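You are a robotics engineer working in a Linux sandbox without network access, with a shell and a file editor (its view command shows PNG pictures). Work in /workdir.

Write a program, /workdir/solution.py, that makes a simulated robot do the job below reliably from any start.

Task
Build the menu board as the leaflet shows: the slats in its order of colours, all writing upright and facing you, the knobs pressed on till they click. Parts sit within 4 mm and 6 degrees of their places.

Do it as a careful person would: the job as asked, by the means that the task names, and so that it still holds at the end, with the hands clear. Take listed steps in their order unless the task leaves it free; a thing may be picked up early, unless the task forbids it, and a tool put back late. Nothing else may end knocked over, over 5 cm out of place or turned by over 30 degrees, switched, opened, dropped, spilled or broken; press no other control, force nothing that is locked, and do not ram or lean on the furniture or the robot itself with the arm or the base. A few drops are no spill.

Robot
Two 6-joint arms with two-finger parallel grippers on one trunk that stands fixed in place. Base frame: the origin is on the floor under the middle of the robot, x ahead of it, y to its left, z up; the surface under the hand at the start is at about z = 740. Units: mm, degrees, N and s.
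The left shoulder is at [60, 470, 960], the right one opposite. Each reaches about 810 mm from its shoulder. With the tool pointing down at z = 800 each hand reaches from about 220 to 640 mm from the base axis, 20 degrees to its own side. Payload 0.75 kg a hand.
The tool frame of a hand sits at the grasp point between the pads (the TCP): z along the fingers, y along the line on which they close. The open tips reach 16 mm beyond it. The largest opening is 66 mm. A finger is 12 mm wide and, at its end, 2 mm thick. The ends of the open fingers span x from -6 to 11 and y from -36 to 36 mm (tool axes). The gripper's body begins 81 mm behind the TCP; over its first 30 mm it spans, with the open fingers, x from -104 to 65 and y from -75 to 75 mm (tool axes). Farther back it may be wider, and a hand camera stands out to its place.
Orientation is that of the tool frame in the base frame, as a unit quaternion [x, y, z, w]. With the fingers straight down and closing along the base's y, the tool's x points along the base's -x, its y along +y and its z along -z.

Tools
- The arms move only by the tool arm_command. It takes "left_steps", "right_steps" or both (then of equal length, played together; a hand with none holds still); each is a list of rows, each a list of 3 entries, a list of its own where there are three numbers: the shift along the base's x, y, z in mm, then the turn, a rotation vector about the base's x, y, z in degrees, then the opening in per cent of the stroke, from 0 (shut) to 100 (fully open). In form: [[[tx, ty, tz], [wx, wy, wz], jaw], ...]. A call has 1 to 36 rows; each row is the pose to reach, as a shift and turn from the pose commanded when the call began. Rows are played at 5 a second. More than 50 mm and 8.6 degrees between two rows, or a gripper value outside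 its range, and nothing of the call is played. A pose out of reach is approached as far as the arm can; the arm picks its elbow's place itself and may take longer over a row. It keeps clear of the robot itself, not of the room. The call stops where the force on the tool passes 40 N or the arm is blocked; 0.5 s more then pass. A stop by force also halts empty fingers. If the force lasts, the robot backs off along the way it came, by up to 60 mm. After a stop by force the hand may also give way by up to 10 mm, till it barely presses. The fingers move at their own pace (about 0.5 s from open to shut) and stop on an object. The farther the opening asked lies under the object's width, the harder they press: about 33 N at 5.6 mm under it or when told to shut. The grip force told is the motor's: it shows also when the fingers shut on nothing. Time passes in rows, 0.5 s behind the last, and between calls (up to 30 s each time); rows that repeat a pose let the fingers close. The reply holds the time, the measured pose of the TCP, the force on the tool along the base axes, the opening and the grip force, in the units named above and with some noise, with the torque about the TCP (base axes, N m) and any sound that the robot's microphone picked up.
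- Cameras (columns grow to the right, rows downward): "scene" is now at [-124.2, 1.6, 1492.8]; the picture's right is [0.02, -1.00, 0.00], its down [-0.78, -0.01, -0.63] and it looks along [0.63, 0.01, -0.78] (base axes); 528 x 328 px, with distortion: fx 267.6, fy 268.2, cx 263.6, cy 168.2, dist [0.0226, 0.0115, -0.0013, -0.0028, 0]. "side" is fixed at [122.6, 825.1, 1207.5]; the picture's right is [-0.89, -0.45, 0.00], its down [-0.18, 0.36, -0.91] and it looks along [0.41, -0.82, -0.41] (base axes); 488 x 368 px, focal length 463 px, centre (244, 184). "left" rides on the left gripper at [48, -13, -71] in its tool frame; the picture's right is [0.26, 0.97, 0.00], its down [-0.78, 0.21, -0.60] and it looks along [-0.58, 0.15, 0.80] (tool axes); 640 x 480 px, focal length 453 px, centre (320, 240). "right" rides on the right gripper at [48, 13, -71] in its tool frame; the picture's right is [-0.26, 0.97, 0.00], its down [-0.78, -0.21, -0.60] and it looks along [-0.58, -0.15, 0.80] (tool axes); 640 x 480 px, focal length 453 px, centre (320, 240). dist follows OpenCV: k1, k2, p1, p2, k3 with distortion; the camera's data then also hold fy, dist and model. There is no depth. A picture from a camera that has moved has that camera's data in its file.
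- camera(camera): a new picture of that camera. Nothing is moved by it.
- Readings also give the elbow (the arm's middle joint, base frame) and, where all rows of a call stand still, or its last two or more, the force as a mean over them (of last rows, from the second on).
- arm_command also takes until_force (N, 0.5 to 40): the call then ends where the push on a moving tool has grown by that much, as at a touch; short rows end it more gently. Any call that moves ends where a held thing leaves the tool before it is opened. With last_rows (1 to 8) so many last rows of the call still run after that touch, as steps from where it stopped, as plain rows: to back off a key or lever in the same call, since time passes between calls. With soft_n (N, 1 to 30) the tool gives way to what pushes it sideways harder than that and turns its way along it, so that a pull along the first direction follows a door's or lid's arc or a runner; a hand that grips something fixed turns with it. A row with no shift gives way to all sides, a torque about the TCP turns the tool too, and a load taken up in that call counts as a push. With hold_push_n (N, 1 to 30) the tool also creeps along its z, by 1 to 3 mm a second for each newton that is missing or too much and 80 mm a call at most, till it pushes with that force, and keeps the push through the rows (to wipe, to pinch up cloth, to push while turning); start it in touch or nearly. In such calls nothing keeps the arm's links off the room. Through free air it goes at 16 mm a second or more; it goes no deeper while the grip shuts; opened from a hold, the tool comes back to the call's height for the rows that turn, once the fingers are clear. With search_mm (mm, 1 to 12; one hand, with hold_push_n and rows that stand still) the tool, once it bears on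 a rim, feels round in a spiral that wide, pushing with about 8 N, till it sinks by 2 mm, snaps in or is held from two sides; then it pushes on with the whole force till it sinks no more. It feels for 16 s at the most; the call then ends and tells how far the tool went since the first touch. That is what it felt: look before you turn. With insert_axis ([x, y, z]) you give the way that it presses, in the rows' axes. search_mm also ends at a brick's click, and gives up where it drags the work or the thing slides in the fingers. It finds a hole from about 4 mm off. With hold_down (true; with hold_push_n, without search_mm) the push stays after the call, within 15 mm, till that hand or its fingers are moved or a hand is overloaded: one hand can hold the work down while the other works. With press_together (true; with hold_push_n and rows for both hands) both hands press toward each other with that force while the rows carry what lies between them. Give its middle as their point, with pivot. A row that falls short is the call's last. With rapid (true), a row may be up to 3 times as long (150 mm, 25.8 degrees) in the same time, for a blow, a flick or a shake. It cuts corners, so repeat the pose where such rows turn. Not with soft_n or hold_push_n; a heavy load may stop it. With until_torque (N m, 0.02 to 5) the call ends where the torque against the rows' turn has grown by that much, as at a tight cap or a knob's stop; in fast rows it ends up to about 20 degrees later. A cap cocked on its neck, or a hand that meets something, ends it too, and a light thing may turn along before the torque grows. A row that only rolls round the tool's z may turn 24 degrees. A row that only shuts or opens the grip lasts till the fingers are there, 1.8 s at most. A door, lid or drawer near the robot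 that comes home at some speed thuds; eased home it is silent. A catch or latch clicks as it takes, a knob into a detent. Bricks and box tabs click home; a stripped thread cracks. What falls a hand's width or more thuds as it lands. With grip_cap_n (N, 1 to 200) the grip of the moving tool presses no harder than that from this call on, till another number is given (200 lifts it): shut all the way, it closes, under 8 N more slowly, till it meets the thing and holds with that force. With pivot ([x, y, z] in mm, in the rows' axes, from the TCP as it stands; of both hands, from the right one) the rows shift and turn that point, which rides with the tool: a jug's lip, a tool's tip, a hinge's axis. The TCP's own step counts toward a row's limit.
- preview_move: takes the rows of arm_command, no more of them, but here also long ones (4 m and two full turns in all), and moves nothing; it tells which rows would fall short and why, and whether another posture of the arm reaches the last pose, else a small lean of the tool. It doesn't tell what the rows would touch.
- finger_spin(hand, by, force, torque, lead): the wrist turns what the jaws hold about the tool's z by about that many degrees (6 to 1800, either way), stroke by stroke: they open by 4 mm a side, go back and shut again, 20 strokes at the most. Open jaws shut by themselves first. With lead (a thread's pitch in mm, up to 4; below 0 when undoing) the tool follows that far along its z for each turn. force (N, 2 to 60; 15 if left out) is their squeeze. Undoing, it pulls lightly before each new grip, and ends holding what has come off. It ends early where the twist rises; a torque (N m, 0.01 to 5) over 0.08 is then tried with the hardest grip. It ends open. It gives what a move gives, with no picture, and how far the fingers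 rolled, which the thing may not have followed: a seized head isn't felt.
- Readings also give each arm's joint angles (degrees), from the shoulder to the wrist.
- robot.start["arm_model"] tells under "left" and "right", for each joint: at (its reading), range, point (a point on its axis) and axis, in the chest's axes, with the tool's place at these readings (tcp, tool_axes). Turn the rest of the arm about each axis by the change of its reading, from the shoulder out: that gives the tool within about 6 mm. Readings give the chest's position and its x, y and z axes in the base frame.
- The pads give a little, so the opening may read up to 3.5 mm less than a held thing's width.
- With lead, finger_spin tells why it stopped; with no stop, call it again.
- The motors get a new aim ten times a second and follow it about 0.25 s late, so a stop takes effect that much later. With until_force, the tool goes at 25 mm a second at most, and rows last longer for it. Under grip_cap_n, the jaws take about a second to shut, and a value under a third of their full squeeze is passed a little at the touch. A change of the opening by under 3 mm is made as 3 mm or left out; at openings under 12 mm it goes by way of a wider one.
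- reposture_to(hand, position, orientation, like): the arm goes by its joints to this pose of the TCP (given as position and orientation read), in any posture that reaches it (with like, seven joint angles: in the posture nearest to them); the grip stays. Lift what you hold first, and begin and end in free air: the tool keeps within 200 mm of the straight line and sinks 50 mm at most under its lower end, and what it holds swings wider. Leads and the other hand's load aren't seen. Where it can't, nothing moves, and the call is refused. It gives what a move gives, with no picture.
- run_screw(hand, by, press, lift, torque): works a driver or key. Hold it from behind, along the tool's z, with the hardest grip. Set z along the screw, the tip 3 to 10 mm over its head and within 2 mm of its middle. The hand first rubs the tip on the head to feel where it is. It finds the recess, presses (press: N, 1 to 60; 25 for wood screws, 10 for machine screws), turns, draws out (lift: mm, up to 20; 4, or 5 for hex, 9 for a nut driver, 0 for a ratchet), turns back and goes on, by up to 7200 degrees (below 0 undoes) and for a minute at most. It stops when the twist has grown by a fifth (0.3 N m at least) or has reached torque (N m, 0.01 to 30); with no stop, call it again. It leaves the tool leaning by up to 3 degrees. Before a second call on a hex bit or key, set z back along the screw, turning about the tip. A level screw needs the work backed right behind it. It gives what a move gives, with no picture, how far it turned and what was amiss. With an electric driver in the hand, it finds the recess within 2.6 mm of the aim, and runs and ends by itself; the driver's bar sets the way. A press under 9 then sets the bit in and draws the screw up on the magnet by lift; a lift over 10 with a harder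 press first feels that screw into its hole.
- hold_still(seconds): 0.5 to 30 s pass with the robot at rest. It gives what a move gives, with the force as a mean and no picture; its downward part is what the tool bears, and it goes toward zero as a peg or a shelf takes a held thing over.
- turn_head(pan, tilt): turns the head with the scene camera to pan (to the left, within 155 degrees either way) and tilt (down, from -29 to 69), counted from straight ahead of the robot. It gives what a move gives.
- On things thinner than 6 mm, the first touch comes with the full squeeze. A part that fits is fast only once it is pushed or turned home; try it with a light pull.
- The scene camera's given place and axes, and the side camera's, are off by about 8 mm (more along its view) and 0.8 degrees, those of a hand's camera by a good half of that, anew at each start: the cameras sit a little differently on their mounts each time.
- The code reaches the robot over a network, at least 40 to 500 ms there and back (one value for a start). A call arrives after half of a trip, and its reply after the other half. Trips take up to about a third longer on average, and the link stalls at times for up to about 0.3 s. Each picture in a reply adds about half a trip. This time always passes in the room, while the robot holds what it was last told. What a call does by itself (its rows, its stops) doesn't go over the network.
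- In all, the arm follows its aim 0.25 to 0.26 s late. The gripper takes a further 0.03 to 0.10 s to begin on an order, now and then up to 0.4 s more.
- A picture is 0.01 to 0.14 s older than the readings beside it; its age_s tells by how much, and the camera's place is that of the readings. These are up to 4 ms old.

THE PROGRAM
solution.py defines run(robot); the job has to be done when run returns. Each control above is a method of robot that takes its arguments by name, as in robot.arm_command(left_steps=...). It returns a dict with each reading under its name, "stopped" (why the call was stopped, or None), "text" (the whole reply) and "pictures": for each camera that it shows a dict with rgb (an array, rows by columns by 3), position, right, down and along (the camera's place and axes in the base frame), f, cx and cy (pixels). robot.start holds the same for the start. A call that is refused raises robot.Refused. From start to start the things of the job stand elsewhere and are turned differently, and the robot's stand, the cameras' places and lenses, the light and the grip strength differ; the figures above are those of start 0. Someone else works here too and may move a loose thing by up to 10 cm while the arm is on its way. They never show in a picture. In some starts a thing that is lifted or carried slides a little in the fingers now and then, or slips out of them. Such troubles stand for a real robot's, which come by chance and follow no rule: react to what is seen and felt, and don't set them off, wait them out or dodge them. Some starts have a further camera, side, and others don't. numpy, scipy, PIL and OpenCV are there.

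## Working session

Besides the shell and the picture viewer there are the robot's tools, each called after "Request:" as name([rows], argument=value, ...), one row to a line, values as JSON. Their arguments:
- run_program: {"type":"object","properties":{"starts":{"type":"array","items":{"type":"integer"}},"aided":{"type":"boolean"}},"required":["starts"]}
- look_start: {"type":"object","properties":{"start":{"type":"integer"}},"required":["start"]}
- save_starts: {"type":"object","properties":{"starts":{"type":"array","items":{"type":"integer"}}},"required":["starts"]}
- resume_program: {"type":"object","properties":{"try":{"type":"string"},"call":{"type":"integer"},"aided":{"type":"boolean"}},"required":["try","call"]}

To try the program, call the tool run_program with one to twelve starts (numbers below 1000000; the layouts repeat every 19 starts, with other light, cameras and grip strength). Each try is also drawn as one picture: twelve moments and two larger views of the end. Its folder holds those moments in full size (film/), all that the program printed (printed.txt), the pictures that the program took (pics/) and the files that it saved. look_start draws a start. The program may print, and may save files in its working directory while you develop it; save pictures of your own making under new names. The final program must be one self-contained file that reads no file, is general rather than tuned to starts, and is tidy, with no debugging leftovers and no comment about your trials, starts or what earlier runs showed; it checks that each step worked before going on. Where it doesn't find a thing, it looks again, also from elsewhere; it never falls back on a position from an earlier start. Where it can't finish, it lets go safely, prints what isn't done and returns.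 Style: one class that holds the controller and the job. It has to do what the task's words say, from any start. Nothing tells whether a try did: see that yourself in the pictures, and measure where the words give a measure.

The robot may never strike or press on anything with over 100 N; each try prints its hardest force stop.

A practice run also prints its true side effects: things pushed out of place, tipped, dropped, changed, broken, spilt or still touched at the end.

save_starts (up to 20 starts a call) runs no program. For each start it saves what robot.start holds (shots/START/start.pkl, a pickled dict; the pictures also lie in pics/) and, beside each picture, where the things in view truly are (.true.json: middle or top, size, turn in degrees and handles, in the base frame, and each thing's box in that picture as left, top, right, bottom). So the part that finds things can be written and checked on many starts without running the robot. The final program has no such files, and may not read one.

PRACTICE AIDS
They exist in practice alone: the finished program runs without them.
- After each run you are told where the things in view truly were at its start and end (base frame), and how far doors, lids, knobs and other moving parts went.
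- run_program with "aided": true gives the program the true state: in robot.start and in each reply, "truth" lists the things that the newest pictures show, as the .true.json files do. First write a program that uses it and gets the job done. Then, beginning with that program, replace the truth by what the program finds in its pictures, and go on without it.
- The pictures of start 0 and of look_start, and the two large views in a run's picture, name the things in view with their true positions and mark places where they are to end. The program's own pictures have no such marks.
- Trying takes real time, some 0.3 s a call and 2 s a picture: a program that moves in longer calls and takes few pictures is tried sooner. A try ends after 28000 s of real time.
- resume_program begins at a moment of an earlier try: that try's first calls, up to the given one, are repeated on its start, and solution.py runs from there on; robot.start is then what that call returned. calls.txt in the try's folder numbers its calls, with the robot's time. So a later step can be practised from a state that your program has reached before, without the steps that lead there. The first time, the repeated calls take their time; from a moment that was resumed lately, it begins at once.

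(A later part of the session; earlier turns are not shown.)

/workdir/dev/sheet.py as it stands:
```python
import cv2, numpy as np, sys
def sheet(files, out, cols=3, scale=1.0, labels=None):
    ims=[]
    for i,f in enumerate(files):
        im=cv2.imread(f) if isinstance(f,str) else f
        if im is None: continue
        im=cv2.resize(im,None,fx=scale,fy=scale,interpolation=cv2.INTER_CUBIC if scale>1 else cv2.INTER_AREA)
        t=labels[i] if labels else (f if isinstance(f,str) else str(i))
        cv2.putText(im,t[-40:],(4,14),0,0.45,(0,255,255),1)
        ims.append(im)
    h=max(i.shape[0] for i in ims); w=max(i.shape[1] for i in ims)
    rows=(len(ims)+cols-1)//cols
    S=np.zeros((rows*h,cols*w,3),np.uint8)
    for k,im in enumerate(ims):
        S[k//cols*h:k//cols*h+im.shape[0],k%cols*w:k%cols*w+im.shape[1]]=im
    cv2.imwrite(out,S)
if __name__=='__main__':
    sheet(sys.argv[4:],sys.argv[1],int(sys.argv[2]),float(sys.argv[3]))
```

Request:
run_program(starts=[44,45,46,47,48,49,50,51], aided=true)

```text
start 44: the program ran to its end; ended at 1199 s after 676 calls; force stops 0; side effects: none; picture: runs/035_start44/film.png
truly, at the start (base frame, mm): menu board foot middle [494.0, -25.0, 755.0], turned -111.0 degrees; grooved post middle [390.0, -386.0, 839.0], turned -79.0 degrees; grooved post middle [469.0, -371.0, 839.0], turned -79.0 degrees; grooved post middle [548.0, -356.0, 839.0], turned -79.0 degrees; dish slat middle [491.0, 314.0, 761.0], turned -70.0 degrees; dish slat middle [378.0, 273.0, 761.0], turned -70.0 degrees; dish slat middle [548.0, 334.0, 761.0], turned -70.0 degrees; dish slat middle [435.0, 294.0, 761.0], turned -70.0 degrees; price slat middle [449.0, -240.0, 761.0], turned -96.0 degrees; price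 slat middle [569.0, -253.0, 761.0], turned -96.0 degrees; price slat middle [390.0, -234.0, 761.0], turned -96.0 degrees; price slat middle [509.0, -247.0, 761.0], turned -96.0 degrees; top rail middle [296.0, 46.0, 753.0], turned -94.0 degrees; post knob middle [358.0, 64.0, 753.0], turned 108.0 degrees; post knob middle [302.0, -346.0, 753.0], turned -172.0 degrees; post knob middle [261.0, -364.0, 753.0], turned -101.0 degrees
truly, at the end (base frame, mm): menu board foot middle [444.0, -6.0, 755.0], turned -91.0 degrees; grooved post middle [446.0, 118.0, 843.0], turned -91.0 degrees; grooved post middle [443.0, -51.0, 843.0], turned 89.0 degrees; grooved post middle [441.0, -130.0, 843.0], turned -91.0 degrees; dish slat middle [445.0, 34.0, 786.0], turned -91.0 degrees; dish slat middle [445.0, 33.0, 818.0], turned -91.0 degrees; dish slat middle [445.0, 34.0, 849.0], turned -91.0 degrees; dish slat middle [445.0, 34.0, 881.0], turned -91.0 degrees; price slat middle [442.0, -91.0, 786.0], turned -92.0 degrees; price slat middle [443.0, -90.0, 818.0], turned -92.0 degrees; price slat middle [442.0, -91.0, 849.0], turned -92.0 degrees; price slat middle [443.0, -91.0, 881.0], turned -92.0 degrees; top rail middle [444.0, -6.0, 912.0], turned -91.0 degrees; post knob middle [446.0, 118.0, 938.0], turned 113.0 degrees; post knob middle [443.0, -51.0, 938.0], turned 56.0 degrees; post knob middle [441.0, -131.0, 938.0], turned 36.0 degrees
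END fitted 15 pressed [True, True, True] calls 675

start 45: the program ran to its end; ended at 1481 s after 872 calls; force stops 0; side effects: none; picture: runs/035_start45/film.png
truly, at the start (base frame, mm): menu board foot middle [547.0, 38.0, 755.0], turned 65.0 degrees; grooved post middle [444.0, -302.0, 839.0], turned -89.0 degrees; grooved post middle [524.0, -301.0, 839.0], turned -89.0 degrees; grooved post middle [604.0, -300.0, 839.0], turned -89.0 degrees; dish slat middle [494.0, 315.0, 761.0], turned -84.0 degrees; dish slat middle [375.0, 304.0, 761.0], turned -84.0 degrees; dish slat middle [554.0, 321.0, 761.0], turned -84.0 degrees; dish slat middle [435.0, 310.0, 761.0], turned -84.0 degrees; price slat middle [466.0, -188.0, 761.0], turned -99.0 degrees; price slat middle [585.0, -207.0, 761.0], turned -99.0 degrees; price slat middle [407.0, -179.0, 761.0], turned -99.0 degrees; price slat middle [525.0, -198.0, 761.0], turned -99.0 degrees; top rail middle [296.0, 161.0, 753.0], turned -92.0 degrees; post knob middle [443.0, -419.0, 753.0], turned 178.0 degrees; post knob middle [360.0, -339.0, 753.0], turned 23.0 degrees; post knob middle [341.0, -404.0, 753.0], turned -64.0 degrees
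truly, at the end (base frame, mm): menu board foot middle [420.0, 40.0, 755.0], turned -88.0 degrees; grooved post middle [417.0, 164.0, 843.0], turned -88.0 degrees; grooved post middle [421.0, -5.0, 843.0], turned 92.0 degrees; grooved post middle [423.0, -84.0, 843.0], turned -89.0 degrees; dish slat middle [419.0, 80.0, 786.0], turned -89.0 degrees; dish slat middle [419.0, 80.0, 818.0], turned -88.0 degrees; dish slat middle [419.0, 80.0, 849.0], turned -89.0 degrees; dish slat middle [418.0, 80.0, 881.0], turned -89.0 degrees; price slat middle [422.0, -44.0, 786.0], turned -88.0 degrees; price slat middle [422.0, -44.0, 818.0], turned -89.0 degrees; price slat middle [422.0, -43.0, 849.0], turned -88.0 degrees; price slat middle [423.0, -43.0, 881.0], turned -88.0 degrees; top rail middle [420.0, 39.0, 912.0], turned -89.0 degrees; post knob middle [417.0, 164.0, 938.0], turned 140.0 degrees; post knob middle [421.0, -5.0, 938.0], turned 166.0 degrees; post knob middle [423.0, -84.0, 938.0], turned -148.0 degrees
@112 the foot isn't where it was
END fitted 15 pressed [True, True, True] calls 871

start 46: the program ran to its end; ended at 1196 s after 656 calls; force stops 0; side effects: none; picture: runs/035_start46/film.png
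truly, at the start (base frame, mm): menu board foot middle [480.0, -45.0, 755.0], turned -70.0 degrees; grooved post middle [495.0, -397.0, 839.0], turned -79.0 degrees; grooved post middle [574.0, -382.0, 839.0], turned -79.0 degrees; grooved post middle [652.0, -367.0, 839.0], turned -79.0 degrees; dish slat middle [611.0, 308.0, 761.0], turned -66.0 degrees; dish slat middle [501.0, 260.0, 761.0], turned -66.0 degrees; dish slat middle [666.0, 333.0, 761.0], turned -66.0 degrees; dish slat middle [556.0, 284.0, 761.0], turned -66.0 degrees; price slat middle [431.0, -255.0, 761.0], turned -89.0 degrees; price slat middle [551.0, -254.0, 761.0], turned -89.0 degrees; price slat middle [371.0, -256.0, 761.0], turned -89.0 degrees; price slat middle [491.0, -254.0, 761.0], turned -89.0 degrees; top rail middle [336.0, -18.0, 753.0], turned 88.0 degrees; post knob middle [345.0, -346.0, 753.0], turned -127.0 degrees; post knob middle [367.0, -392.0, 753.0], turned -92.0 degrees; post knob middle [403.0, -488.0, 753.0], turned -1.0 degrees
truly, at the end (base frame, mm): menu board foot middle [429.0, -1.0, 755.0], turned -91.0 degrees; grooved post middle [432.0, 123.0, 843.0], turned -91.0 degrees; grooved post middle [428.0, -46.0, 843.0], turned -91.0 degrees; grooved post middle [426.0, -125.0, 843.0], turned -91.0 degrees; dish slat middle [430.0, 38.0, 786.0], turned -91.0 degrees; dish slat middle [430.0, 38.0, 818.0], turned -91.0 degrees; dish slat middle [430.0, 39.0, 849.0], turned -91.0 degrees; dish slat middle [430.0, 39.0, 881.0], turned -91.0 degrees; price slat middle [427.0, -85.0, 786.0], turned -91.0 degrees; price slat middle [427.0, -85.0, 818.0], turned -91.0 degrees; price slat middle [427.0, -86.0, 849.0], turned -91.0 degrees; price slat middle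 [427.0, -85.0, 881.0], turned -92.0 degrees; top rail middle [428.0, -2.0, 912.0], turned -91.0 degrees; post knob middle [432.0, 123.0, 938.0], turned -169.0 degrees; post knob middle [426.0, -125.0, 938.0], turned -85.0 degrees; post knob middle [428.0, -46.0, 938.0], turned 142.0 degrees
END fitted 15 pressed [True, True, True] calls 655

start 47: the program ran to its end; ended at 1195 s after 778 calls; force stops 0; side effects: none; picture: runs/035_start47/film.png
truly, at the start (base frame, mm): menu board foot middle [491.0, -12.0, 755.0], turned 48.0 degrees; grooved post middle [283.0, -385.0, 839.0], turned -86.0 degrees; grooved post middle [363.0, -379.0, 839.0], turned -86.0 degrees; grooved post middle [443.0, -374.0, 839.0], turned -86.0 degrees; dish slat middle [432.0, 247.0, 761.0], turned -80.0 degrees; dish slat middle [314.0, 226.0, 761.0], turned -80.0 degrees; dish slat middle [491.0, 258.0, 761.0], turned -80.0 degrees; dish slat middle [373.0, 236.0, 761.0], turned -80.0 degrees; price slat middle [359.0, -251.0, 761.0], turned -79.0 degrees; price slat middle [477.0, -228.0, 761.0], turned -79.0 degrees; price slat middle [300.0, -263.0, 761.0], turned -79.0 degrees; price slat middle [418.0, -240.0, 761.0], turned -79.0 degrees; top rail middle [317.0, -40.0, 753.0], turned -90.0 degrees; post knob middle [255.0, -68.0, 753.0], turned 125.0 degrees; post knob middle [607.0, -304.0, 753.0], turned -96.0 degrees; post knob middle [420.0, -466.0, 753.0], turned -2.0 degrees
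truly, at the end (base frame, mm): menu board foot middle [404.0, -9.0, 755.0], turned -90.0 degrees; grooved post middle [404.0, -133.0, 843.0], turned -90.0 degrees; grooved post middle [405.0, -54.0, 843.0], turned -89.0 degrees; grooved post middle [405.0, 116.0, 843.0], turned -90.0 degrees; dish slat middle [405.0, 31.0, 786.0], turned -90.0 degrees; dish slat middle [405.0, 32.0, 818.0], turned -90.0 degrees; dish slat middle [405.0, 31.0, 849.0], turned -90.0 degrees; dish slat middle [405.0, 31.0, 881.0], turned -90.0 degrees; price slat middle [404.0, -94.0, 786.0], turned -90.0 degrees; price slat middle [404.0, -93.0, 818.0], turned -91.0 degrees; price slat middle [404.0, -93.0, 849.0], turned -91.0 degrees; price slat middle [405.0, -93.0, 881.0], turned -90.0 degrees; top rail middle [406.0, -9.0, 912.0], turned -90.0 degrees; post knob middle [405.0, 116.0, 938.0], turned 129.0 degrees; post knob middle [405.0, -54.0, 938.0], turned -92.0 degrees; post knob middle [404.0, -133.0, 938.0], turned 4.0 degrees
END fitted 15 pressed [True, True, True] calls 777

start 48: the program ran to its end; ended at 1369 s after 846 calls; force stops 0; side effects: none; picture: runs/035_start48/film.png
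truly, at the start (base frame, mm): menu board foot middle [540.0, -105.0, 755.0], turned -180.0 degrees; grooved post middle [405.0, -319.0, 839.0], turned -92.0 degrees; grooved post middle [485.0, -323.0, 839.0], turned -92.0 degrees; grooved post middle [565.0, -326.0, 839.0], turned -92.0 degrees; dish slat middle [597.0, 310.0, 761.0], turned -99.0 degrees; dish slat middle [478.0, 329.0, 761.0], turned -99.0 degrees; dish slat middle [656.0, 300.0, 761.0], turned -99.0 degrees; dish slat middle [538.0, 319.0, 761.0], turned -99.0 degrees; price slat middle [464.0, -210.0, 761.0], turned -91.0 degrees; price slat middle [584.0, -211.0, 761.0], turned -91.0 degrees; price slat middle [404.0, -209.0, 761.0], turned -91.0 degrees; price slat middle [524.0, -210.0, 761.0], turned -91.0 degrees; top rail middle [528.0, 134.0, 753.0], turned 159.0 degrees; post knob middle [639.0, -233.0, 753.0], turned 158.0 degrees; post knob middle [310.0, -369.0, 753.0], turned 33.0 degrees; post knob middle [312.0, -196.0, 753.0], turned 65.0 degrees
truly, at the end (base frame, mm): menu board foot middle [416.0, -5.0, 755.0], turned -90.0 degrees; grooved post middle [416.0, 119.0, 843.0], turned -89.0 degrees; grooved post middle [416.0, -50.0, 843.0], turned -90.0 degrees; grooved post middle [416.0, -129.0, 843.0], turned -89.0 degrees; dish slat middle [416.0, 34.0, 786.0], turned -90.0 degrees; dish slat middle [416.0, 34.0, 818.0], turned -90.0 degrees; dish slat middle [416.0, 35.0, 849.0], turned -90.0 degrees; dish slat middle [416.0, 34.0, 881.0], turned -90.0 degrees; price slat middle [416.0, -90.0, 786.0], turned -90.0 degrees; price slat middle [417.0, -89.0, 818.0], turned -90.0 degrees; price slat middle [417.0, -90.0, 849.0], turned -90.0 degrees; price slat middle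 [416.0, -90.0, 881.0], turned -90.0 degrees; top rail middle [416.0, -5.0, 912.0], turned -90.0 degrees; post knob middle [416.0, -129.0, 938.0], turned 165.0 degrees; post knob middle [416.0, -50.0, 938.0], turned -101.0 degrees; post knob middle [416.0, 119.0, 938.0], turned -151.0 degrees
@55 the left arm has no room where it should go
END fitted 15 pressed [True, True, True] calls 845

start 49: the program ran to its end; ended at 1359 s after 755 calls; force stops 0; side effects: none; picture: runs/035_start49/film.png
truly, at the start (base frame, mm): menu board foot middle [455.0, 41.0, 755.0], turned -83.0 degrees; grooved post middle [273.0, -311.0, 839.0], turned -118.0 degrees; grooved post middle [344.0, -348.0, 839.0], turned -118.0 degrees; grooved post middle [415.0, -385.0, 839.0], turned -118.0 degrees; dish slat middle [364.0, 296.0, 761.0], turned -94.0 degrees; dish slat middle [245.0, 305.0, 761.0], turned -94.0 degrees; dish slat middle [424.0, 292.0, 761.0], turned -94.0 degrees; dish slat middle [305.0, 300.0, 761.0], turned -94.0 degrees; price slat middle [423.0, -208.0, 761.0], turned -86.0 degrees; price slat middle [542.0, -199.0, 761.0], turned -86.0 degrees; price slat middle [363.0, -213.0, 761.0], turned -86.0 degrees; price slat middle [483.0, -204.0, 761.0], turned -86.0 degrees; top rail middle [296.0, 17.0, 753.0], turned 90.0 degrees; post knob middle [286.0, -225.0, 753.0], turned -89.0 degrees; post knob middle [221.0, -68.0, 753.0], turned 93.0 degrees; post knob middle [356.0, -77.0, 753.0], turned -38.0 degrees
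truly, at the end (base frame, mm): menu board foot middle [448.0, 16.0, 755.0], turned -89.0 degrees; grooved post middle [449.0, -29.0, 843.0], turned 91.0 degrees; grooved post middle [449.0, -108.0, 843.0], turned -89.0 degrees; grooved post middle [446.0, 140.0, 843.0], turned -88.0 degrees; dish slat middle [447.0, 55.0, 786.0], turned -89.0 degrees; dish slat middle [447.0, 56.0, 818.0], turned -89.0 degrees; dish slat middle [447.0, 56.0, 849.0], turned -89.0 degrees; dish slat middle [447.0, 56.0, 881.0], turned -89.0 degrees; price slat middle [448.0, -68.0, 786.0], turned -89.0 degrees; price slat middle [449.0, -69.0, 818.0], turned -89.0 degrees; price slat middle [449.0, -68.0, 849.0], turned -89.0 degrees; price slat middle [449.0, -69.0, 881.0], turned -89.0 degrees; top rail middle [448.0, 16.0, 912.0], turned -89.0 degrees; post knob middle [449.0, -108.0, 938.0], turned 4.0 degrees; post knob middle [446.0, 140.0, 938.0], turned 145.0 degrees; post knob middle [449.0, -29.0, 938.0], turned -165.0 degrees
@598 the knob isn't where it was
END fitted 15 pressed [True, True, True] calls 754

start 50: the program ran to its end; ended at 1118 s after 762 calls; force stops 0; side effects: none; picture: runs/035_start50/film.png
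truly, at the start (base frame, mm): menu board foot middle [523.0, -32.0, 755.0], turned 77.0 degrees; grooved post middle [433.0, -418.0, 839.0], turned -87.0 degrees; grooved post middle [513.0, -413.0, 839.0], turned -87.0 degrees; grooved post middle [593.0, -408.0, 839.0], turned -87.0 degrees; dish slat middle [403.0, 265.0, 761.0], turned -65.0 degrees; dish slat middle [294.0, 215.0, 761.0], turned -65.0 degrees; dish slat middle [457.0, 291.0, 761.0], turned -65.0 degrees; dish slat middle [348.0, 240.0, 761.0], turned -65.0 degrees; price slat middle [408.0, -303.0, 761.0], turned -99.0 degrees; price slat middle [527.0, -320.0, 761.0], turned -99.0 degrees; price slat middle [349.0, -294.0, 761.0], turned -99.0 degrees; price slat middle [467.0, -311.0, 761.0], turned -99.0 degrees; top rail middle [302.0, -48.0, 753.0], turned -116.0 degrees; post knob middle [286.0, -406.0, 753.0], turned -127.0 degrees; post knob middle [273.0, -455.0, 753.0], turned 111.0 degrees; post knob middle [252.0, -342.0, 753.0], turned -110.0 degrees
truly, at the end (base frame, mm): menu board foot middle [416.0, -8.0, 755.0], turned -91.0 degrees; grooved post middle [418.0, 116.0, 843.0], turned -89.0 degrees; grooved post middle [416.0, -53.0, 843.0], turned -91.0 degrees; grooved post middle [414.0, -132.0, 843.0], turned -91.0 degrees; dish slat middle [417.0, 31.0, 786.0], turned -91.0 degrees; dish slat middle [418.0, 31.0, 818.0], turned -91.0 degrees; dish slat middle [417.0, 31.0, 849.0], turned -91.0 degrees; dish slat middle [417.0, 31.0, 881.0], turned -91.0 degrees; price slat middle [415.0, -92.0, 786.0], turned -92.0 degrees; price slat middle [415.0, -93.0, 818.0], turned -91.0 degrees; price slat middle [415.0, -93.0, 849.0], turned -92.0 degrees; price slat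 middle [415.0, -93.0, 881.0], turned -91.0 degrees; top rail middle [416.0, -9.0, 912.0], turned -91.0 degrees; post knob middle [418.0, 116.0, 938.0], turned 12.0 degrees; post knob middle [414.0, -133.0, 938.0], turned -110.0 degrees; post knob middle [416.0, -53.0, 938.0], turned 73.0 degrees
END fitted 15 pressed [True, True, True] calls 761

start 51: the program ran to its end; ended at 3193 s after 1255 calls; force stops 0; side effects: none; picture: runs/035_start51/film.png
truly, at the start (base frame, mm): menu board foot middle [496.0, 82.0, 755.0], turned -141.0 degrees; grooved post middle [349.0, -331.0, 839.0], turned -87.0 degrees; grooved post middle [429.0, -327.0, 839.0], turned -87.0 degrees; grooved post middle [509.0, -323.0, 839.0], turned -87.0 degrees; dish slat middle [399.0, 356.0, 761.0], turned -73.0 degrees; dish slat middle [284.0, 321.0, 761.0], turned -73.0 degrees; dish slat middle [456.0, 374.0, 761.0], turned -73.0 degrees; dish slat middle [342.0, 338.0, 761.0], turned -73.0 degrees; price slat middle [434.0, -148.0, 761.0], turned -82.0 degrees; price slat middle [553.0, -131.0, 761.0], turned -82.0 degrees; price slat middle [375.0, -156.0, 761.0], turned -82.0 degrees; price slat middle [494.0, -139.0, 761.0], turned -82.0 degrees; top rail middle [307.0, 58.0, 753.0], turned 89.0 degrees; post knob middle [250.0, -7.0, 753.0], turned 163.0 degrees; post knob middle [257.0, 70.0, 753.0], turned 140.0 degrees; post knob middle [459.0, -447.0, 753.0], turned -38.0 degrees
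truly, at the end (base frame, mm): menu board foot middle [364.0, 261.0, 755.0], turned -70.0 degrees; grooved post middle [381.0, 219.0, 843.0], turned 110.0 degrees; grooved post middle [320.0, 381.0, 844.0], turned -70.0 degrees; grooved post middle [407.0, 145.0, 843.0], turned -69.0 degrees; dish slat middle [351.0, 300.0, 786.0], turned -70.0 degrees; dish slat middle [350.0, 301.0, 818.0], turned -69.0 degrees; dish slat middle [350.0, 302.0, 849.0], turned -69.0 degrees; dish slat middle [349.0, 304.0, 881.0], turned -69.0 degrees; price slat middle [393.0, 182.0, 786.0], turned -70.0 degrees; price slat middle [394.0, 182.0, 818.0], turned -71.0 degrees; price slat middle [394.0, 182.0, 849.0], turned -71.0 degrees; price slat middle [394.0, 182.0, 881.0], turned -72.0 degrees; top rail middle [541.0, -515.0, 754.0], turned -32.0 degrees; post knob middle [250.0, -7.0, 753.0], turned 163.0 degrees; post knob middle [257.0, 70.0, 753.0], turned 140.0 degrees; post knob middle [459.0, -432.0, 753.0], turned -42.0 degrees
@535 the foot isn't where it was
@637 not found: foot
@741 not found: foot
@843 not found: foot
@945 not found: foot
@1046 not found: foot
@1147 not found: foot
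@1249 not found: foot
@1250 the right arm has no room where it should go
END fitted 11 pressed [] calls 1254
```

```bash
cd /workdir; grep -v "inch\|^ *press" runs/035_start51/log.txt | cut -c1-230 | awk '/FIT price call 4/||f{f=1;print}' | head -70; grep -v "inch\|^ *press" runs/035_start51/log.txt | grep "way\|DRAG\|ASIDE\|drag" | cut -c1-200
```

```text
FIT price call 408 t 682 right cost 3 low 5 grip [ 3.9  0.  20.2] yaw 180.0 tilt 175.0
    look 425 right !price rack:40/74
    look 429 right !price:0/15
   feel 437 True steps 7 [0. 0.] [-0.27 -0.76 -6.28] [3.3, 4.4, 0.2]
    look 439 right !price:0/16
   est [368.7 -33.7 850.7] yaw -89.2 tilt 0.1 true [371. -37. 818.] yaw -89 tilt 0 | foot [367.5  50.8 755.7] yaw -89.2 tilt 0.1 true [371.  48. 755.] yaw -89 tilt 0
    look 444 right !price rack:36/67
    look 445 scene !dish:0/28 !dish:5/18 !dish:19/34 !post:17/29 !post:16/27 !price:4/15
FIT dish call 445 t 735 left cost 0 low 0 grip [ 3.   0.  20.5] yaw 180.0 tilt 180.0
    look 462 left !dish:5/27 !dish:0/23
    look 466 left !dish:0/27
   feel 474 True steps 7 [0. 0.] [-0.13  0.29 -4.42] [1.4, -1.9, 2.4]
    look 476 left !dish:0/30
   est [367.1  90.3 882.7] yaw -89.3 tilt 0.1 true [371.  87. 911.] yaw -89 tilt 0 | foot [367.5  50.8 755.7] yaw -89.3 tilt 0.1 true [371.  48. 755.] yaw -89 tilt 0
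    look 481 left !dish:0/26 !dish:0/24
    look 482 scene !dish:0/32 !dish:3/18 !dish:10/20 !post:16/29 !price:6/15
FIT price call 482 t 789 right cost 0 low 0 grip [ 3.   0.  20.5] yaw 180.0 tilt 180.0
   feel 511 True steps 7 [0. 0.] [-0.16  0.15 -7.13] [2.9, 3.8, 0.4]
    look 513 right !price:0/18
   est [368.7 -33.8 882.7] yaw -89.3 tilt 0.1 true [371. -36. 908.] yaw -90 tilt 1 | foot [367.5  50.7 755.7] yaw -89.3 tilt 0.1 true [371.  48. 755.] yaw -89 tilt 0
    look 518 right !price:0/15
    look 519 scene !dish:1/32 !dish:3/17 !dish:12/24 !price:7/17
FIT rail call 519 t 842 right cost 3 low 0 grip [ 6.2  0.  10.4] yaw 180.0 tilt 160.0
    look 535 right !foot:0/26 !rail:43/141
    look 535 right !foot:0/26
   SLID 535 rail [ 0.45  0.07 -0.56] [ 0.02 -9.97  0.01] gap 27.6
   est [381.3  38.3 975.5] yaw -91.3 tilt 10.8 true [386.  92. 963.] yaw -92 tilt 11 | foot [367.5  50.7 755.7] yaw -89.3 tilt 0.1 true [365. 261. 755.] yaw -70 tilt 0
Trouble: the foot isn't where it was
RECOVER call 535
    look 540 scene !dish rack:0/61 !dish:0/32 !dish:0/35 !dish:0/17 !dish:3/25 !post:0/28 !post:12/28 !price:0/17 !foot:3/44 !rail:40/69
   GONE foot 19.0 277.0
GUESS foot [0.38 0.2  0.19 0.18] [360. 264.] -71
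    look 546 left !dish rack:1/15
GUESS foot [0.13 0.1  0.09 0.08] [388. 190.] -70
    look 549 left !price rack:31/52
GUESS foot [0.07 0.06 0.06 0.05] [ 414. -276.] -52
    look 552 left !dish rack:1/37
GUESS foot [0.35 0.26 0.16 0.14] [362. 266.] -70
GUESS foot [0.05 0.05 0.04 0.04] [ 488. -364.] -50
    look 558 left !dish rack:0/38
GUESS foot [0.03 0.  ] [664. 170.] -56
GUESS foot [0.08 0.08 0.07 0.06] [ 458. -166.] -173
    look 565 left !dish rack:3/84
GUESS foot [0.1  0.09 0.09 0.08] [300. 426.] -70
GUESS foot [0.06 0.05 0.04 0.04] [ 436. -276.] -82
GUESS foot [0.05 0.04 0.04 0.04] [ 342. -376.] -47
    look 574 left !dish rack:0/26
GUESS foot [0.01 0.01 0.01 0.01] [460. 154.] -142
GUESS foot [0.05 0.04 0.04 0.03] [384. 160.] -161
    look 580 left !dish rack:3/90
GUESS foot [0.14 0.1  0.09 0.09] [280. 460.] -160
GUESS foot [0.08 0.06 0.06 0.06] [ 440. -170.] -172
GUESS foot [0.06 0.05 0.05 0.05] [ 484. -112.] -172
    look 590 left !dish rack:0/19
GUESS foot [0.06 0.05 0.05 0.04] [310. 208.] -112
GUESS foot [0.07 0.07 0.04 0.04] [ 534. -362.] -25
GUESS foot [0.01 0.01 0.  ] [424. 274.] -130
GUESS foot [0.06 0.04 0.04 0.03] [ 310. -350.] -178
    look 604 left !dish rack:1/80
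GUESS foot [0.19 0.13 0.13 0.12] [362. 264.] -70
GUESS foot [0.07 0.06 0.06 0.06] [ 466. -270.] -85
GUESS foot [0.04 0.03 0.03 0.03] [ 570. -152.] -160
    look 614 left !dish rack:0/106
GUESS foot [0.35 0.16 0.  ] [358. 274.] -68
GUESS foot [0.14 0.11 0.1  0.1 ] [ 408. -278.] -82
GUESS foot [0.01 0.  ] [416. 520.] -91
GUESS foot [0.08 0.08 0.06 0.06] [390. 250.] -26
GUESS foot [0.04 0.04 0.03 0.  ] [ 306. -362.] -109
    look 631 left !dish rack:0/36
GUESS foot [0.2  0.11 0.11 0.1 ] [362. 264.] -70
  way 13 [389.05  61.34 -90.  ] strokes 2 ['rail'] []
ASIDE rail call 48 t 114 right cost 2 low 0 grip [ 1.2  0.  12.4] yaw 180.0 tilt 170.0
  way 16 [381.15  52.47 -90.  ] strokes 2 [] []
DRAG foot call 71 t 164
   drag [ 426.23   51.44 -150.  ] [433.   57.5 755.8] yaw -148.3 tilt 0.6 [-1.5, 6.3, -1.2]
   drag [ 425.28   53.14 -151.72] [431.   58.9 755.4] yaw -149.9 tilt 0.4 [5.7, -6.2, 1.1]
  way 9 [361.99  46.14 -90.  ] strokes 1 [] []
DRAG foot call 94 t 211
   drag [ 378.81   68.92 -105.  ] [379.1  73.9 754.9] yaw -107.5 tilt 0.7 [6.6, -1.1, -1.2]
   drag [361.99  46.14 -90.  ] [366.4  52.  755.2] yaw -89.6 tilt 0.4 [-2.8, 6.8, 2.6]
  way 1 [368.36  51.46 -89.15] strokes 0 [] []
ASIDE rail call 1250 t 3186 right cost 3 low 0 grip [ 6.2  0.  10.4] yaw 180.0 tilt 160.0
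```

View /workdir/runs/035_start51/film.png

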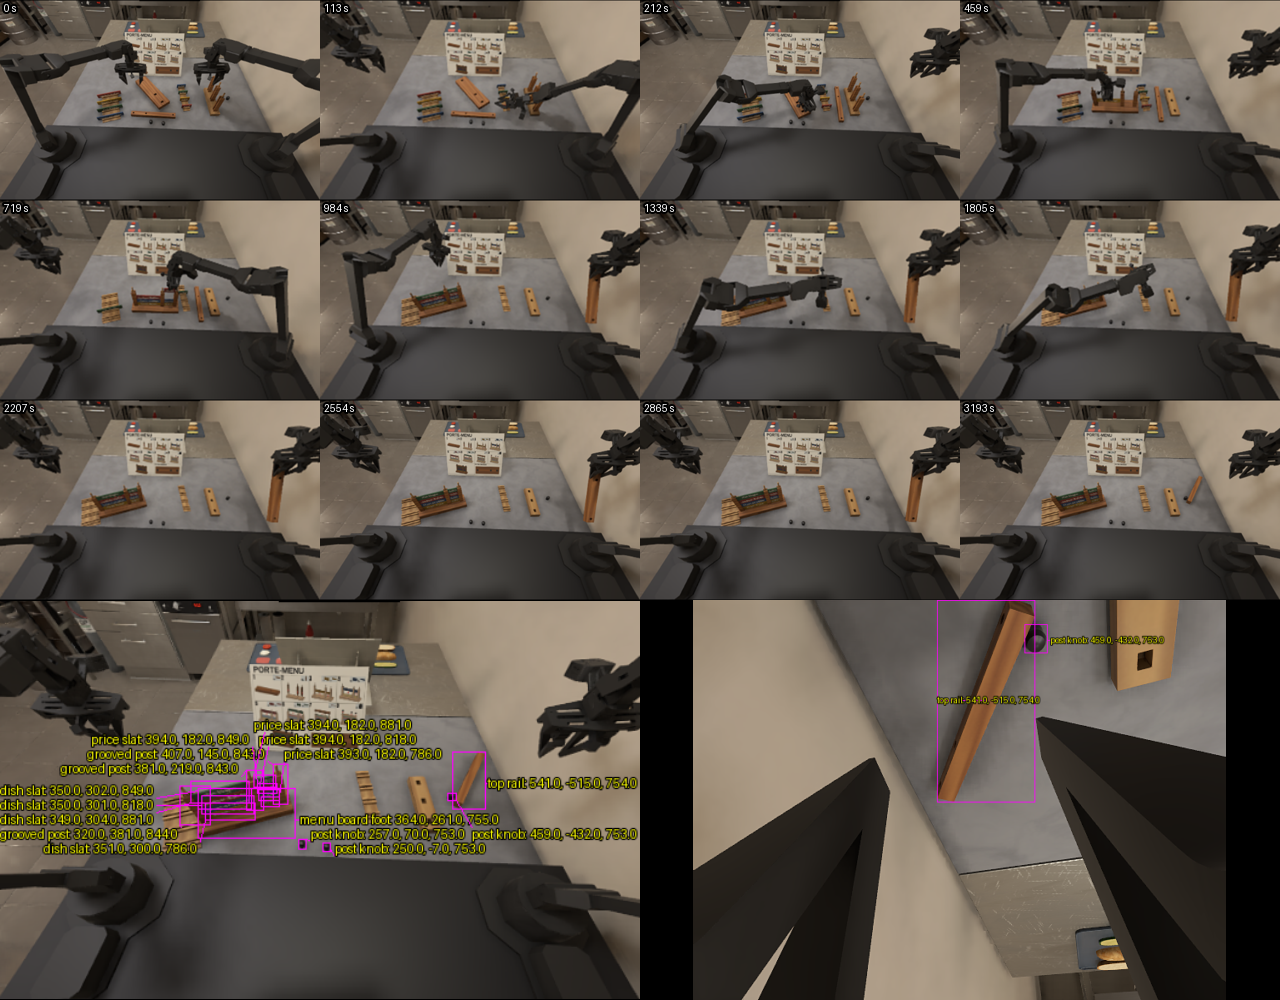

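```bash
cd /workdir; sed -n 518,542p runs/035_start51/calls.txt | cut -c1-260; ls runs/035_start51 | grep "v05[1-4]"; python3 dev/sheet.py /tmp/s.png 3 0.62 runs/035_start51/v0519.jpg runs/035_start51/v052*.jpg runs/035_start51/v053*.jpg runs/035_start51/v0540.jpg
```

```text
518 842.0 s camera
519 842.6 s camera
520 845.2 s arm_command
521 849.5 s arm_command
522 850.7 s hold_still
523 851.0 s camera
524 852.8 s arm_command
525 854.1 s hold_still
526 854.3 s camera
527 855.9 s arm_command
528 857.0 s arm_command
529 858.8 s arm_command
530 860.5 s arm_command
531 861.7 s hold_still
532 862.0 s camera
533 868.1 s arm_command
534 869.4 s hold_still
535 869.6 s camera
536 871.6 s reposture_to
537 873.4 s arm_command
538 874.6 s reposture_to
539 880.0 s arm_command
540 880.2 s camera
541 890.9 s arm_command
542 892.1 s hold_still
v0513.jpg
v0518.jpg
v0519.jpg
v0523.jpg
v0526.jpg
v0532.jpg
v0535.jpg
v0540.jpg
v0543.jpg
v0546.jpg
v0549.jpg
```

View /tmp/s.png

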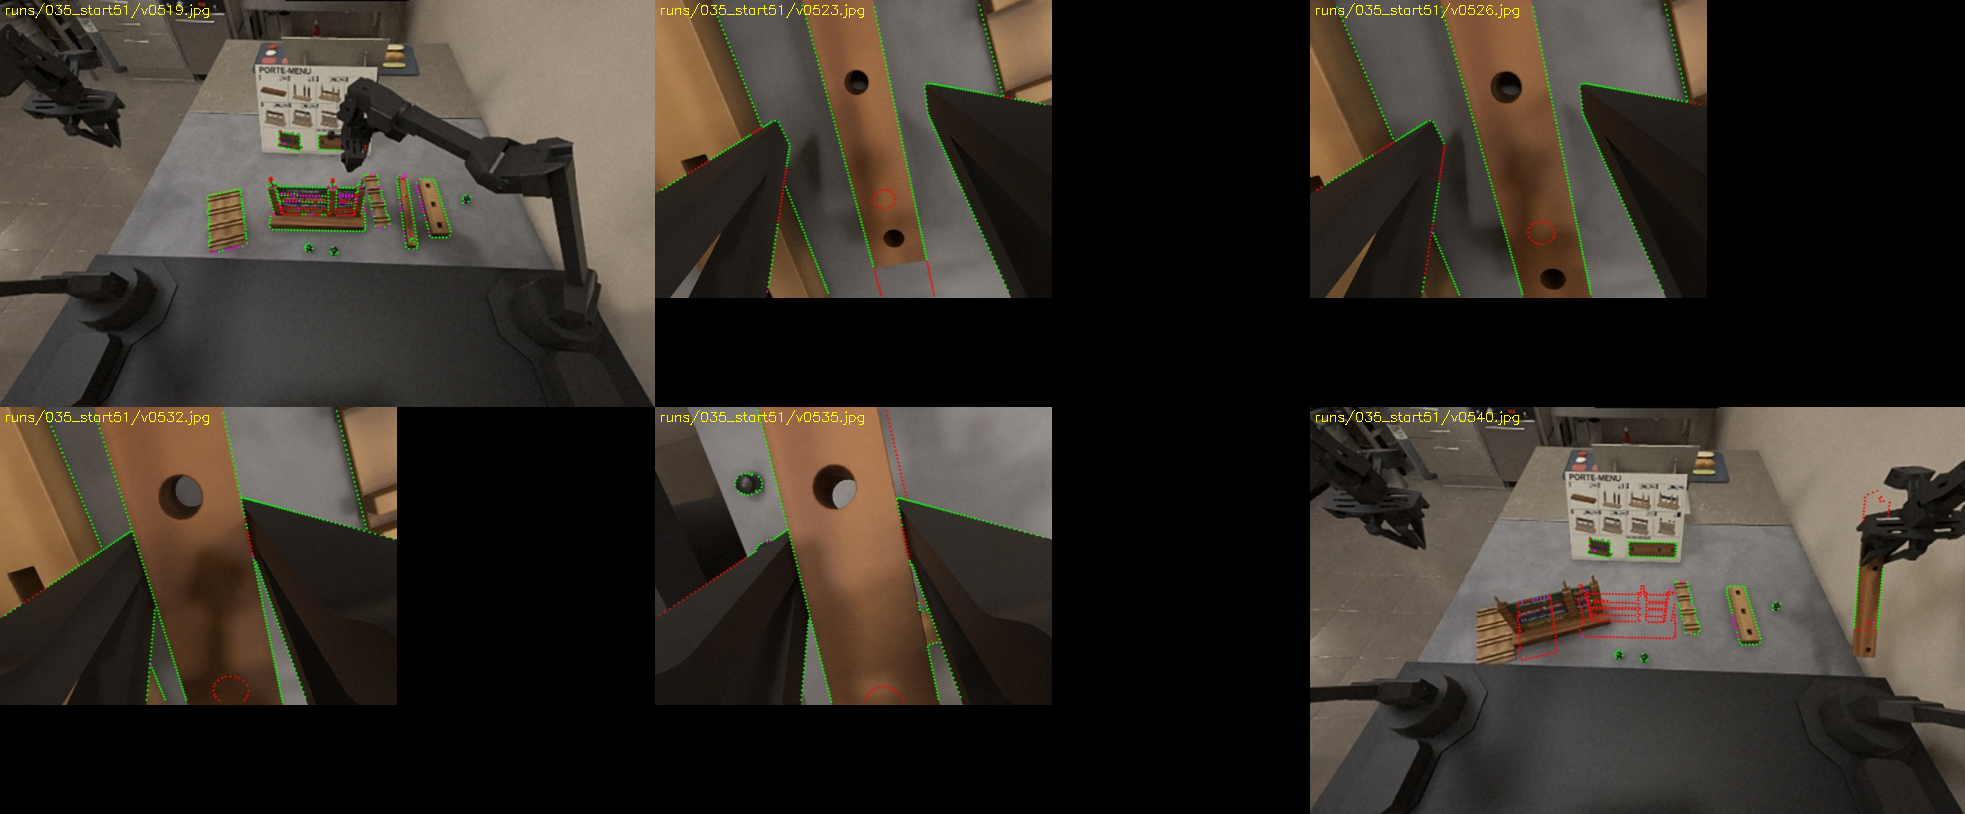

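```bash
cd /workdir; for s in 45 48 49; do echo == $s; grep -v "inch\|^ *press" runs/035_start$s/log.txt | grep -B6 -A9 "^Trouble" | cut -c1-210; done; echo; grep -c UNSEEN runs/03[25]*/log.txt; grep -h UNSEEN runs/03[25]*/log.txt | awk '{print $3}' | sort | uniq -c; grep "SLID\|feel .* False" runs/035*/log.txt | cut -c1-170; ls runs/035_start51/pics | head -8; cat runs/035_start51/pics/$(ls runs/035_start51/pics | grep json | sed -n 8p)
```

```text
== 45
    look 104 scene !post:8/15 !post:16/29
  way 16 [417.99  39.2  -90.  ] strokes 2 [] []
DRAG foot call 104 t 260
    look 112 left !foot:1/98
    look 112 left !foot:1/80
   est [413.9  29.5 755. ] yaw -0.0 tilt 0.0 true [440. -38. 755.] yaw -3 tilt 0 | foot [413.9  29.5 755. ] yaw -0.0 tilt 0.0 true [440. -38. 755.] yaw -3 tilt 0
Trouble: the foot isn't where it was
RECOVER call 112
    look 117 scene !post:8/15 !post:13/29 !foot:6/88
   GONE foot 6.0 88.0
GUESS foot [0.96 0.58 0.54 0.53] [442. -34.] -3
    look 121 scene !post:7/15
  way 14 [417.16  40.57 -90.  ] strokes 1 [] []
DRAG foot call 121 t 308
   drag [400.19   2.89 -30.  ] [403.6  11.  754.6] yaw -27.2 tilt 0.2 [3.5, -5.6, -4.0]
   drag [384.66  56.86 -60.  ] [389.1  60.1 755.1] yaw -57.9 tilt 0.3 [-2.2, 2.2, 0.2]
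== 48
ORDER (1, 2, 3, 4) 1.15
COLOURS (3, 1, 4, 2) 1.6
    look 53 scene !dish:11/30 !dish:10/29 !dish:8/28 !post:8/18
  way 36 [391.39  17.78 -90.  ] strokes 2 ['rail'] ['rail']
ASIDE rail call 53 t 125 left cost 2 low 0 grip [ 4.7  0.  11.3] yaw 180.0 tilt 170.0
   est [531.2 142.4 753. ] yaw 160.0 tilt 0.0 true [528. 134. 753.] yaw 159 tilt 0 | foot [546.6 -97.  755.2] yaw -179.1 tilt 0.0 true [ 540. -105.  755.] yaw -180 tilt 0
Trouble: the left arm has no room where it should go
RECOVER call 55
    look 58 scene !dish:11/30 !dish:10/29 !dish:8/28 !post:8/20 !price rack:12/22 !price:2/16 !price:6/16 !price:8/15
    look 59 scene !dish:11/30 !dish:10/29 !dish:8/28 !post:8/20 !price:2/16 !price:4/16 !price:8/15
  way 31 [379.53  19.73 -90.  ] strokes 3 ['rail'] ['rail']
ASIDE rail call 59 t 150 left cost 3 low 0 grip [ 6.2  0.  10.4] yaw 180.0 tilt 160.0
   est [469.9 477.7 753. ] yaw -0.2 tilt 0.0 true [473. 467. 753.] yaw -1 tilt 0 | foot [546.4 -96.8 755.2] yaw -179.1 tilt 0.0 true [ 540. -105.  755.] yaw -180 tilt 0
    look 82 scene !dish:10/30 !dish:10/29 !dish:8/28 !post:8/20 !price:2/16 !price:4/16 !price:8/15
  way 40 [391.17  14.43 -90.  ] strokes 2 [] []
DRAG foot call 82 t 208
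== 49
   [587 arm_command] heard: snap
    look 590 scene !dish:7/39 !dish:7/19 !dish:12/36 !dish:14/39 !price:5/16 !price:0/15
FIT knob call 590 t 1075 right cost 3 low 0 grip [-0.  -0.6 13.4] yaw -90.0 tilt 160.0
    look 598 right !knob:0/55
    look 598 right !knob:0/55
   est [356.2 -77.6 752.8] yaw -94.5 tilt 0.0 true [271. -29. 753.] yaw -41 tilt 0 | foot [448.5  15.6 755.6] yaw -89.3 tilt 0.1 true [448.  16. 755.] yaw -89 tilt 0
Trouble: the knob isn't where it was
RECOVER call 598
    look 603 scene !dish:8/37 !dish:6/19 !dish:11/37 !dish:15/37 !price:6/16 !price:0/15
   GONE knob 0.0 10.0
GUESS knob [0.95 0.  ] [272. -28.] -99
    look 607 scene !dish:9/37 !dish:6/19 !dish:10/37 !dish:15/37
FIT knob call 607 t 1114 right cost 4 low 0 grip [ 0.   0.6 13.4] yaw 90.0 tilt 160.0
    look 626 right !dish:6/17 !dish:0/36
   feel 639 False steps 12 [0. 0.] [-0.36 -2.1   0.69] [4.3, 4.6, 8.2]
   feel 653 False steps 7 [0.28 0.78] [ 0.36 -2.03  0.84] [3.5, 4.2, 7.8]

runs/032_start34/log.txt:1
runs/032_start37/log.txt:0
runs/032_start38/log.txt:0
runs/032_start39/log.txt:0
runs/032_start40/log.txt:0
runs/032_start41/log.txt:0
runs/032_start42/log.txt:0
runs/032_start43/log.txt:1
runs/035_start44/log.txt:2
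runs/035_start45/log.txt:0
runs/035_start46/log.txt:0
runs/035_start47/log.txt:1
runs/035_start48/log.txt:0
runs/035_start49/log.txt:2
runs/035_start50/log.txt:0
runs/035_start51/log.txt:1
      1 dish
      4 knob
      3 price
runs/035_start44/log.txt:   feel 173 False steps 10 [0. 0.] [-2.16  1.07 -0.04] [2.9, 3.3, 8.0]
runs/035_start45/log.txt:   feel 211 False steps 8 [0. 0.] [ 1.67 -0.72  0.17] [-0.3, 1.0, 3.8]
runs/035_start45/log.txt:   feel 227 False steps 9 [0.27 0.79] [ 2.63 -2.17  0.29] [-2.2, -0.6, 5.0]
runs/035_start45/log.txt:   feel 243 False steps 9 [-0.68 -0.62] [1.35 0.72 0.28] [5.1, 6.6, 7.0]
runs/035_start45/log.txt:   feel 261 False steps 11 [ 0.97 -0.06] [ 1.09 -2.15  0.44] [3.6, 3.8, 8.3]
runs/035_start45/log.txt:   feel 314 False steps 7 [0. 0.] [-2.07  1.96  0.33] [2.9, 1.7, 8.7]
runs/035_start45/log.txt:   feel 330 False steps 9 [0.27 0.79] [-2.43  1.74  0.46] [2.7, 2.0, 10.2]
runs/035_start45/log.txt:   feel 763 False steps 9 [0. 0.] [-0.23  0.08 -0.51] [-0.8, 0.3, 0.8]
runs/035_start45/log.txt:   feel 777 False steps 7 [0.27 0.79] [ 0.52 -0.05 -1.27] [1.6, 1.7, 2.5]
runs/035_start46/log.txt:   SLID 119 post [0.18 0.05 2.2 ] [0.04 0.25 0.11] gap 22.7
runs/035_start46/log.txt:   SLID 479 rail [ 2.66  0.38 -1.65] [-0.89 -1.31  0.86] gap 27.5
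runs/035_start47/log.txt:   feel 237 False steps 10 [0. 0.] [-2.49 -0.55  0.01] [-0.2, 2.0, 9.1]
runs/035_start48/log.txt:   feel 232 False steps 9 [0. 0.] [ 0.94 -0.41 -0.36] [0.5, 1.0, 0.2]
runs/035_start48/log.txt:   feel 246 False steps 7 [0.27 0.79] [-0.66  0.89  3.02] [1.9, 1.5, 0.5]
runs/035_start48/log.txt:   feel 707 False steps 8 [0. 0.] [ 0.6  -0.06 -0.89] [1.1, 0.9, 1.1]
runs/035_start49/log.txt:   feel 194 False steps 6 [0. 0.] [-0.18 -0.33 -1.22] [2.3, -0.9, 1.2]
runs/035_start49/log.txt:   feel 404 False steps 7 [0. 0.] [-0.91  0.8  -2.02] [0.2, -0.1, 0.7]
runs/035_start49/log.txt:   feel 639 False steps 12 [0. 0.] [-0.36 -2.1   0.69] [4.3, 4.6, 8.2]
runs/035_start49/log.txt:   feel 653 False steps 7 [0.28 0.78] [ 0.36 -2.03  0.84] [3.5, 4.2, 7.8]
runs/035_start50/log.txt:   SLID 172 post [ 1.    0.08 -1.2 ] [ 0.   -0.11 -0.39] gap 22.9
runs/035_start50/log.txt:   SLID 175 post [-1.55  0.1   1.71] [ 0.15 -0.06 -0.2 ] gap 22.9
runs/035_start50/log.txt:   feel 617 False steps 9 [0. 0.] [-0.14  0.5  -1.95] [0.8, 3.5, 0.7]
runs/035_start51/log.txt:   SLID 535 rail [ 0.45  0.07 -0.56] [ 0.02 -9.97  0.01] gap 27.6
000_left.json
000_left.png
000_right.json
000_right.png
000_scene.json
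000_scene.png
000_side.json
000_side.png
{"position": [403.0, 349.7, 1074.8], "right": [-0.9442, -0.3069, 0.12], "down": [-0.2676, 0.9265, 0.2645], "along": [-0.1923, 0.2176, -0.9569], "f": 453.2, "cx": 320.0, "cy": 240.0, "age_s": 0.109}
```

```bash
cd /workdir; ls runs/035_start51/pics | grep png | tr '\n' ' ' | cut -c1-1500; echo; grep camera runs/035_start51/calls.txt | head -30 | awk '{print $1}' | tr '\n' ' '; du -sh runs/035_start51; cat runs/035_start51/pics/*_scene.json | tail -c 500
```

```text
000_left.png 000_right.png 000_scene.png 000_side.png 003_left.png 006_right.png 011_scene.png 015_left.png 019_left.png 023_left.png 027_left.png 031_left.png 035_left.png 042_right.png 046_right.png 050_right.png 054_right.png 058_right.png 062_right.png 063_scene.png 069_right.png 072_right.png 079_right.png 083_right.png 090_right.png 091_scene.png 097_left.png 1002_left.png 1007_scene.png 1010_left.png 1013_left.png 1016_left.png 1019_left.png 101_left.png 1022_left.png 1025_left.png 1029_left.png 1032_left.png 1035_left.png 1038_left.png 1042_left.png 1046_left.png 1049_left.png 1053_left.png 1056_left.png 1060_left.png 1063_left.png 1066_left.png 1069_left.png 1072_left.png 1075_left.png 1079_left.png 1084_left.png 1087_left.png 108_left.png 1090_left.png 1094_left.png 1097_left.png 1100_left.png 1103_left.png 1106_left.png 1111_scene.png 1114_left.png 1118_left.png 111_left.png 1121_left.png 1124_left.png 1127_left.png 1131_left.png 1134_left.png 1137_left.png 1140_left.png 1143_left.png 1146_left.png 1150_left.png 1155_left.png 1158_left.png 1161_left.png 1164_left.png 1167_left.png 1170_left.png 1173_left.png 1177_left.png 117_left.png 1180_left.png 1183_left.png 1186_left.png 1189_left.png 118_scene.png 1192_left.png 1196_left.png 1199_left.png 1203_left.png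 1206_left.png 1209_left.png 1213_scene.png 1216_left.png 1220_left.png 1223_left.png 1226_left.png 1229_left.png 1232_left.png 1235_left.png 1238_left.png 123_left.png 1241_left.png 1244_left.png 1248_left.png 

3 6 9 12 15 18 21 24 27 32 35 38 41 44 47 48 52 55 61 64 70 71 76 79 85 88 93 94 98 101 190M	runs/035_start51
t": [0.0496, -0.9988, 0.0], "down": [-0.809, -0.0401, -0.5864], "along": [0.5857, 0.0291, -0.81], "f": 221.1, "cx": 263.6, "cy": 168.2, "fy": 221.6, "dist": [0.0226, 0.0115, -0.0013, -0.0028, 0], "model": "radial", "age_s": 0.103}{"position": [-127.9, 3.9, 1488.3], "right": [0.0496, -0.9988, 0.0], "down": [-0.809, -0.0401, -0.5864], "along": [0.5857, 0.0291, -0.81], "f": 221.1, "cx": 263.6, "cy": 168.2, "fy": 221.6, "dist": [0.0226, 0.0115, -0.0013, -0.0028, 0], "model": "radial", "age_s": 0.09}
```

```bash
cd /workdir; sed -n 1,40p dev/t27.py; sed -n 1,40p dev/mock.py
```

```text
exec(open('mock.py').read())
ims=[]
for s in map(int,sys.argv[2:]):
    m=load(s);print('LAYOUT',s,'front %.0f'%m.front);t0=time.time();im=draw(m,str(s))
    try:
      for it in range(12):
        mv=m.next_move()
        if not mv: break
        f,p=mv
        if f.__name__=='drag':
            poses=[st.pose for st in itertools.takewhile(lambda st: st.pinch,p[2:])];print('   drag',p[1].pinch.hand.name,len(poses),np.array(poses[-1])/(1,1,DEG))
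            for q in poses: poly(im,on_table(*q,15),m.foot.solids,(120,180,230))
            poly(im,on_table(*q,15),m.foot.solids,(0,60,140))
            m.attach(m.foot,None,on_table(*(np.array(poses[-1])+np.random.normal(0,1,3)*(2,2,.8*DEG)),15),spread(0,0))
        else:
            print('   aside',p.thing.kind,p.hand.name,'cost %.0f'%p.cost,show(p.place),show(p.grip));m.attach(p.thing,None,p.place,spread(0,0));poly(im,p.place,p.thing.solids,(255,0,255))
    except Failed as e: print('FAILED',e)
    poly(im,m.where(m.foot),m.foot.solids,(0,0,255));ims.append(im);print('   time %.0f'%(time.time()-t0),flush=True)
    save(ims,sys.argv[1],5)
exec(open('/workdir/dev/t15.py').read())
def load(s): return restore(Fake(),'%s_start%d/ck_survey.pkl'%('025' if s<10 else '026',s))
K=0.36
def px(p): return (int((560-p[1])*K*16),int((880-p[0])*K*16))
def poly(im,T,solids,col,fill=False):
    c=apply(T,corners_of(solids));h=cv2.convexHull(np.array([px(p) for p in c]))
    cv2.fillPoly(im,[h],col,cv2.LINE_AA,4) if fill else cv2.polylines(im,[h],True,col,1,cv2.LINE_AA,4)
def draw(m,title=''):
    im=np.full((int(720*K),int(1160*K),3),245,np.uint8)
    for h in m.hands: cv2.circle(im,px(h.shoulder[:3,3]),int(590*K*16),(200,200,200),1,cv2.LINE_AA,4)
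    for t in m.things:
        col={'foot':(60,140,200),'rail':(0,160,0),'knob':(0,0,0),'leaflet':(220,200,200),'post':(0,0,200),'dish':(200,0,0),'price':(200,0,0)}.get(t.kind,(160,160,160))
        poly(im,m.where(t),t.solids,col,True)
        if t.kind in('foot','rail'): cv2.circle(im,px(apply(m.where(t),[(45,0,0)])[0]),32,(255,255,255),-1,cv2.LINE_AA,4)
    cv2.putText(im,title,(4,14),0,.45,(0,0,0));cv2.rectangle(im,(0,0),im.shape[1::-1],(0,0,0))
    return im
def save(ims,name,cols=4):
    ims=ims+[np.zeros_like(ims[0])]*(-len(ims)%cols);cv2.imwrite(name,np.vstack([np.hstack(ims[i:i+cols]) for i in range(0,len(ims),cols)]))
```

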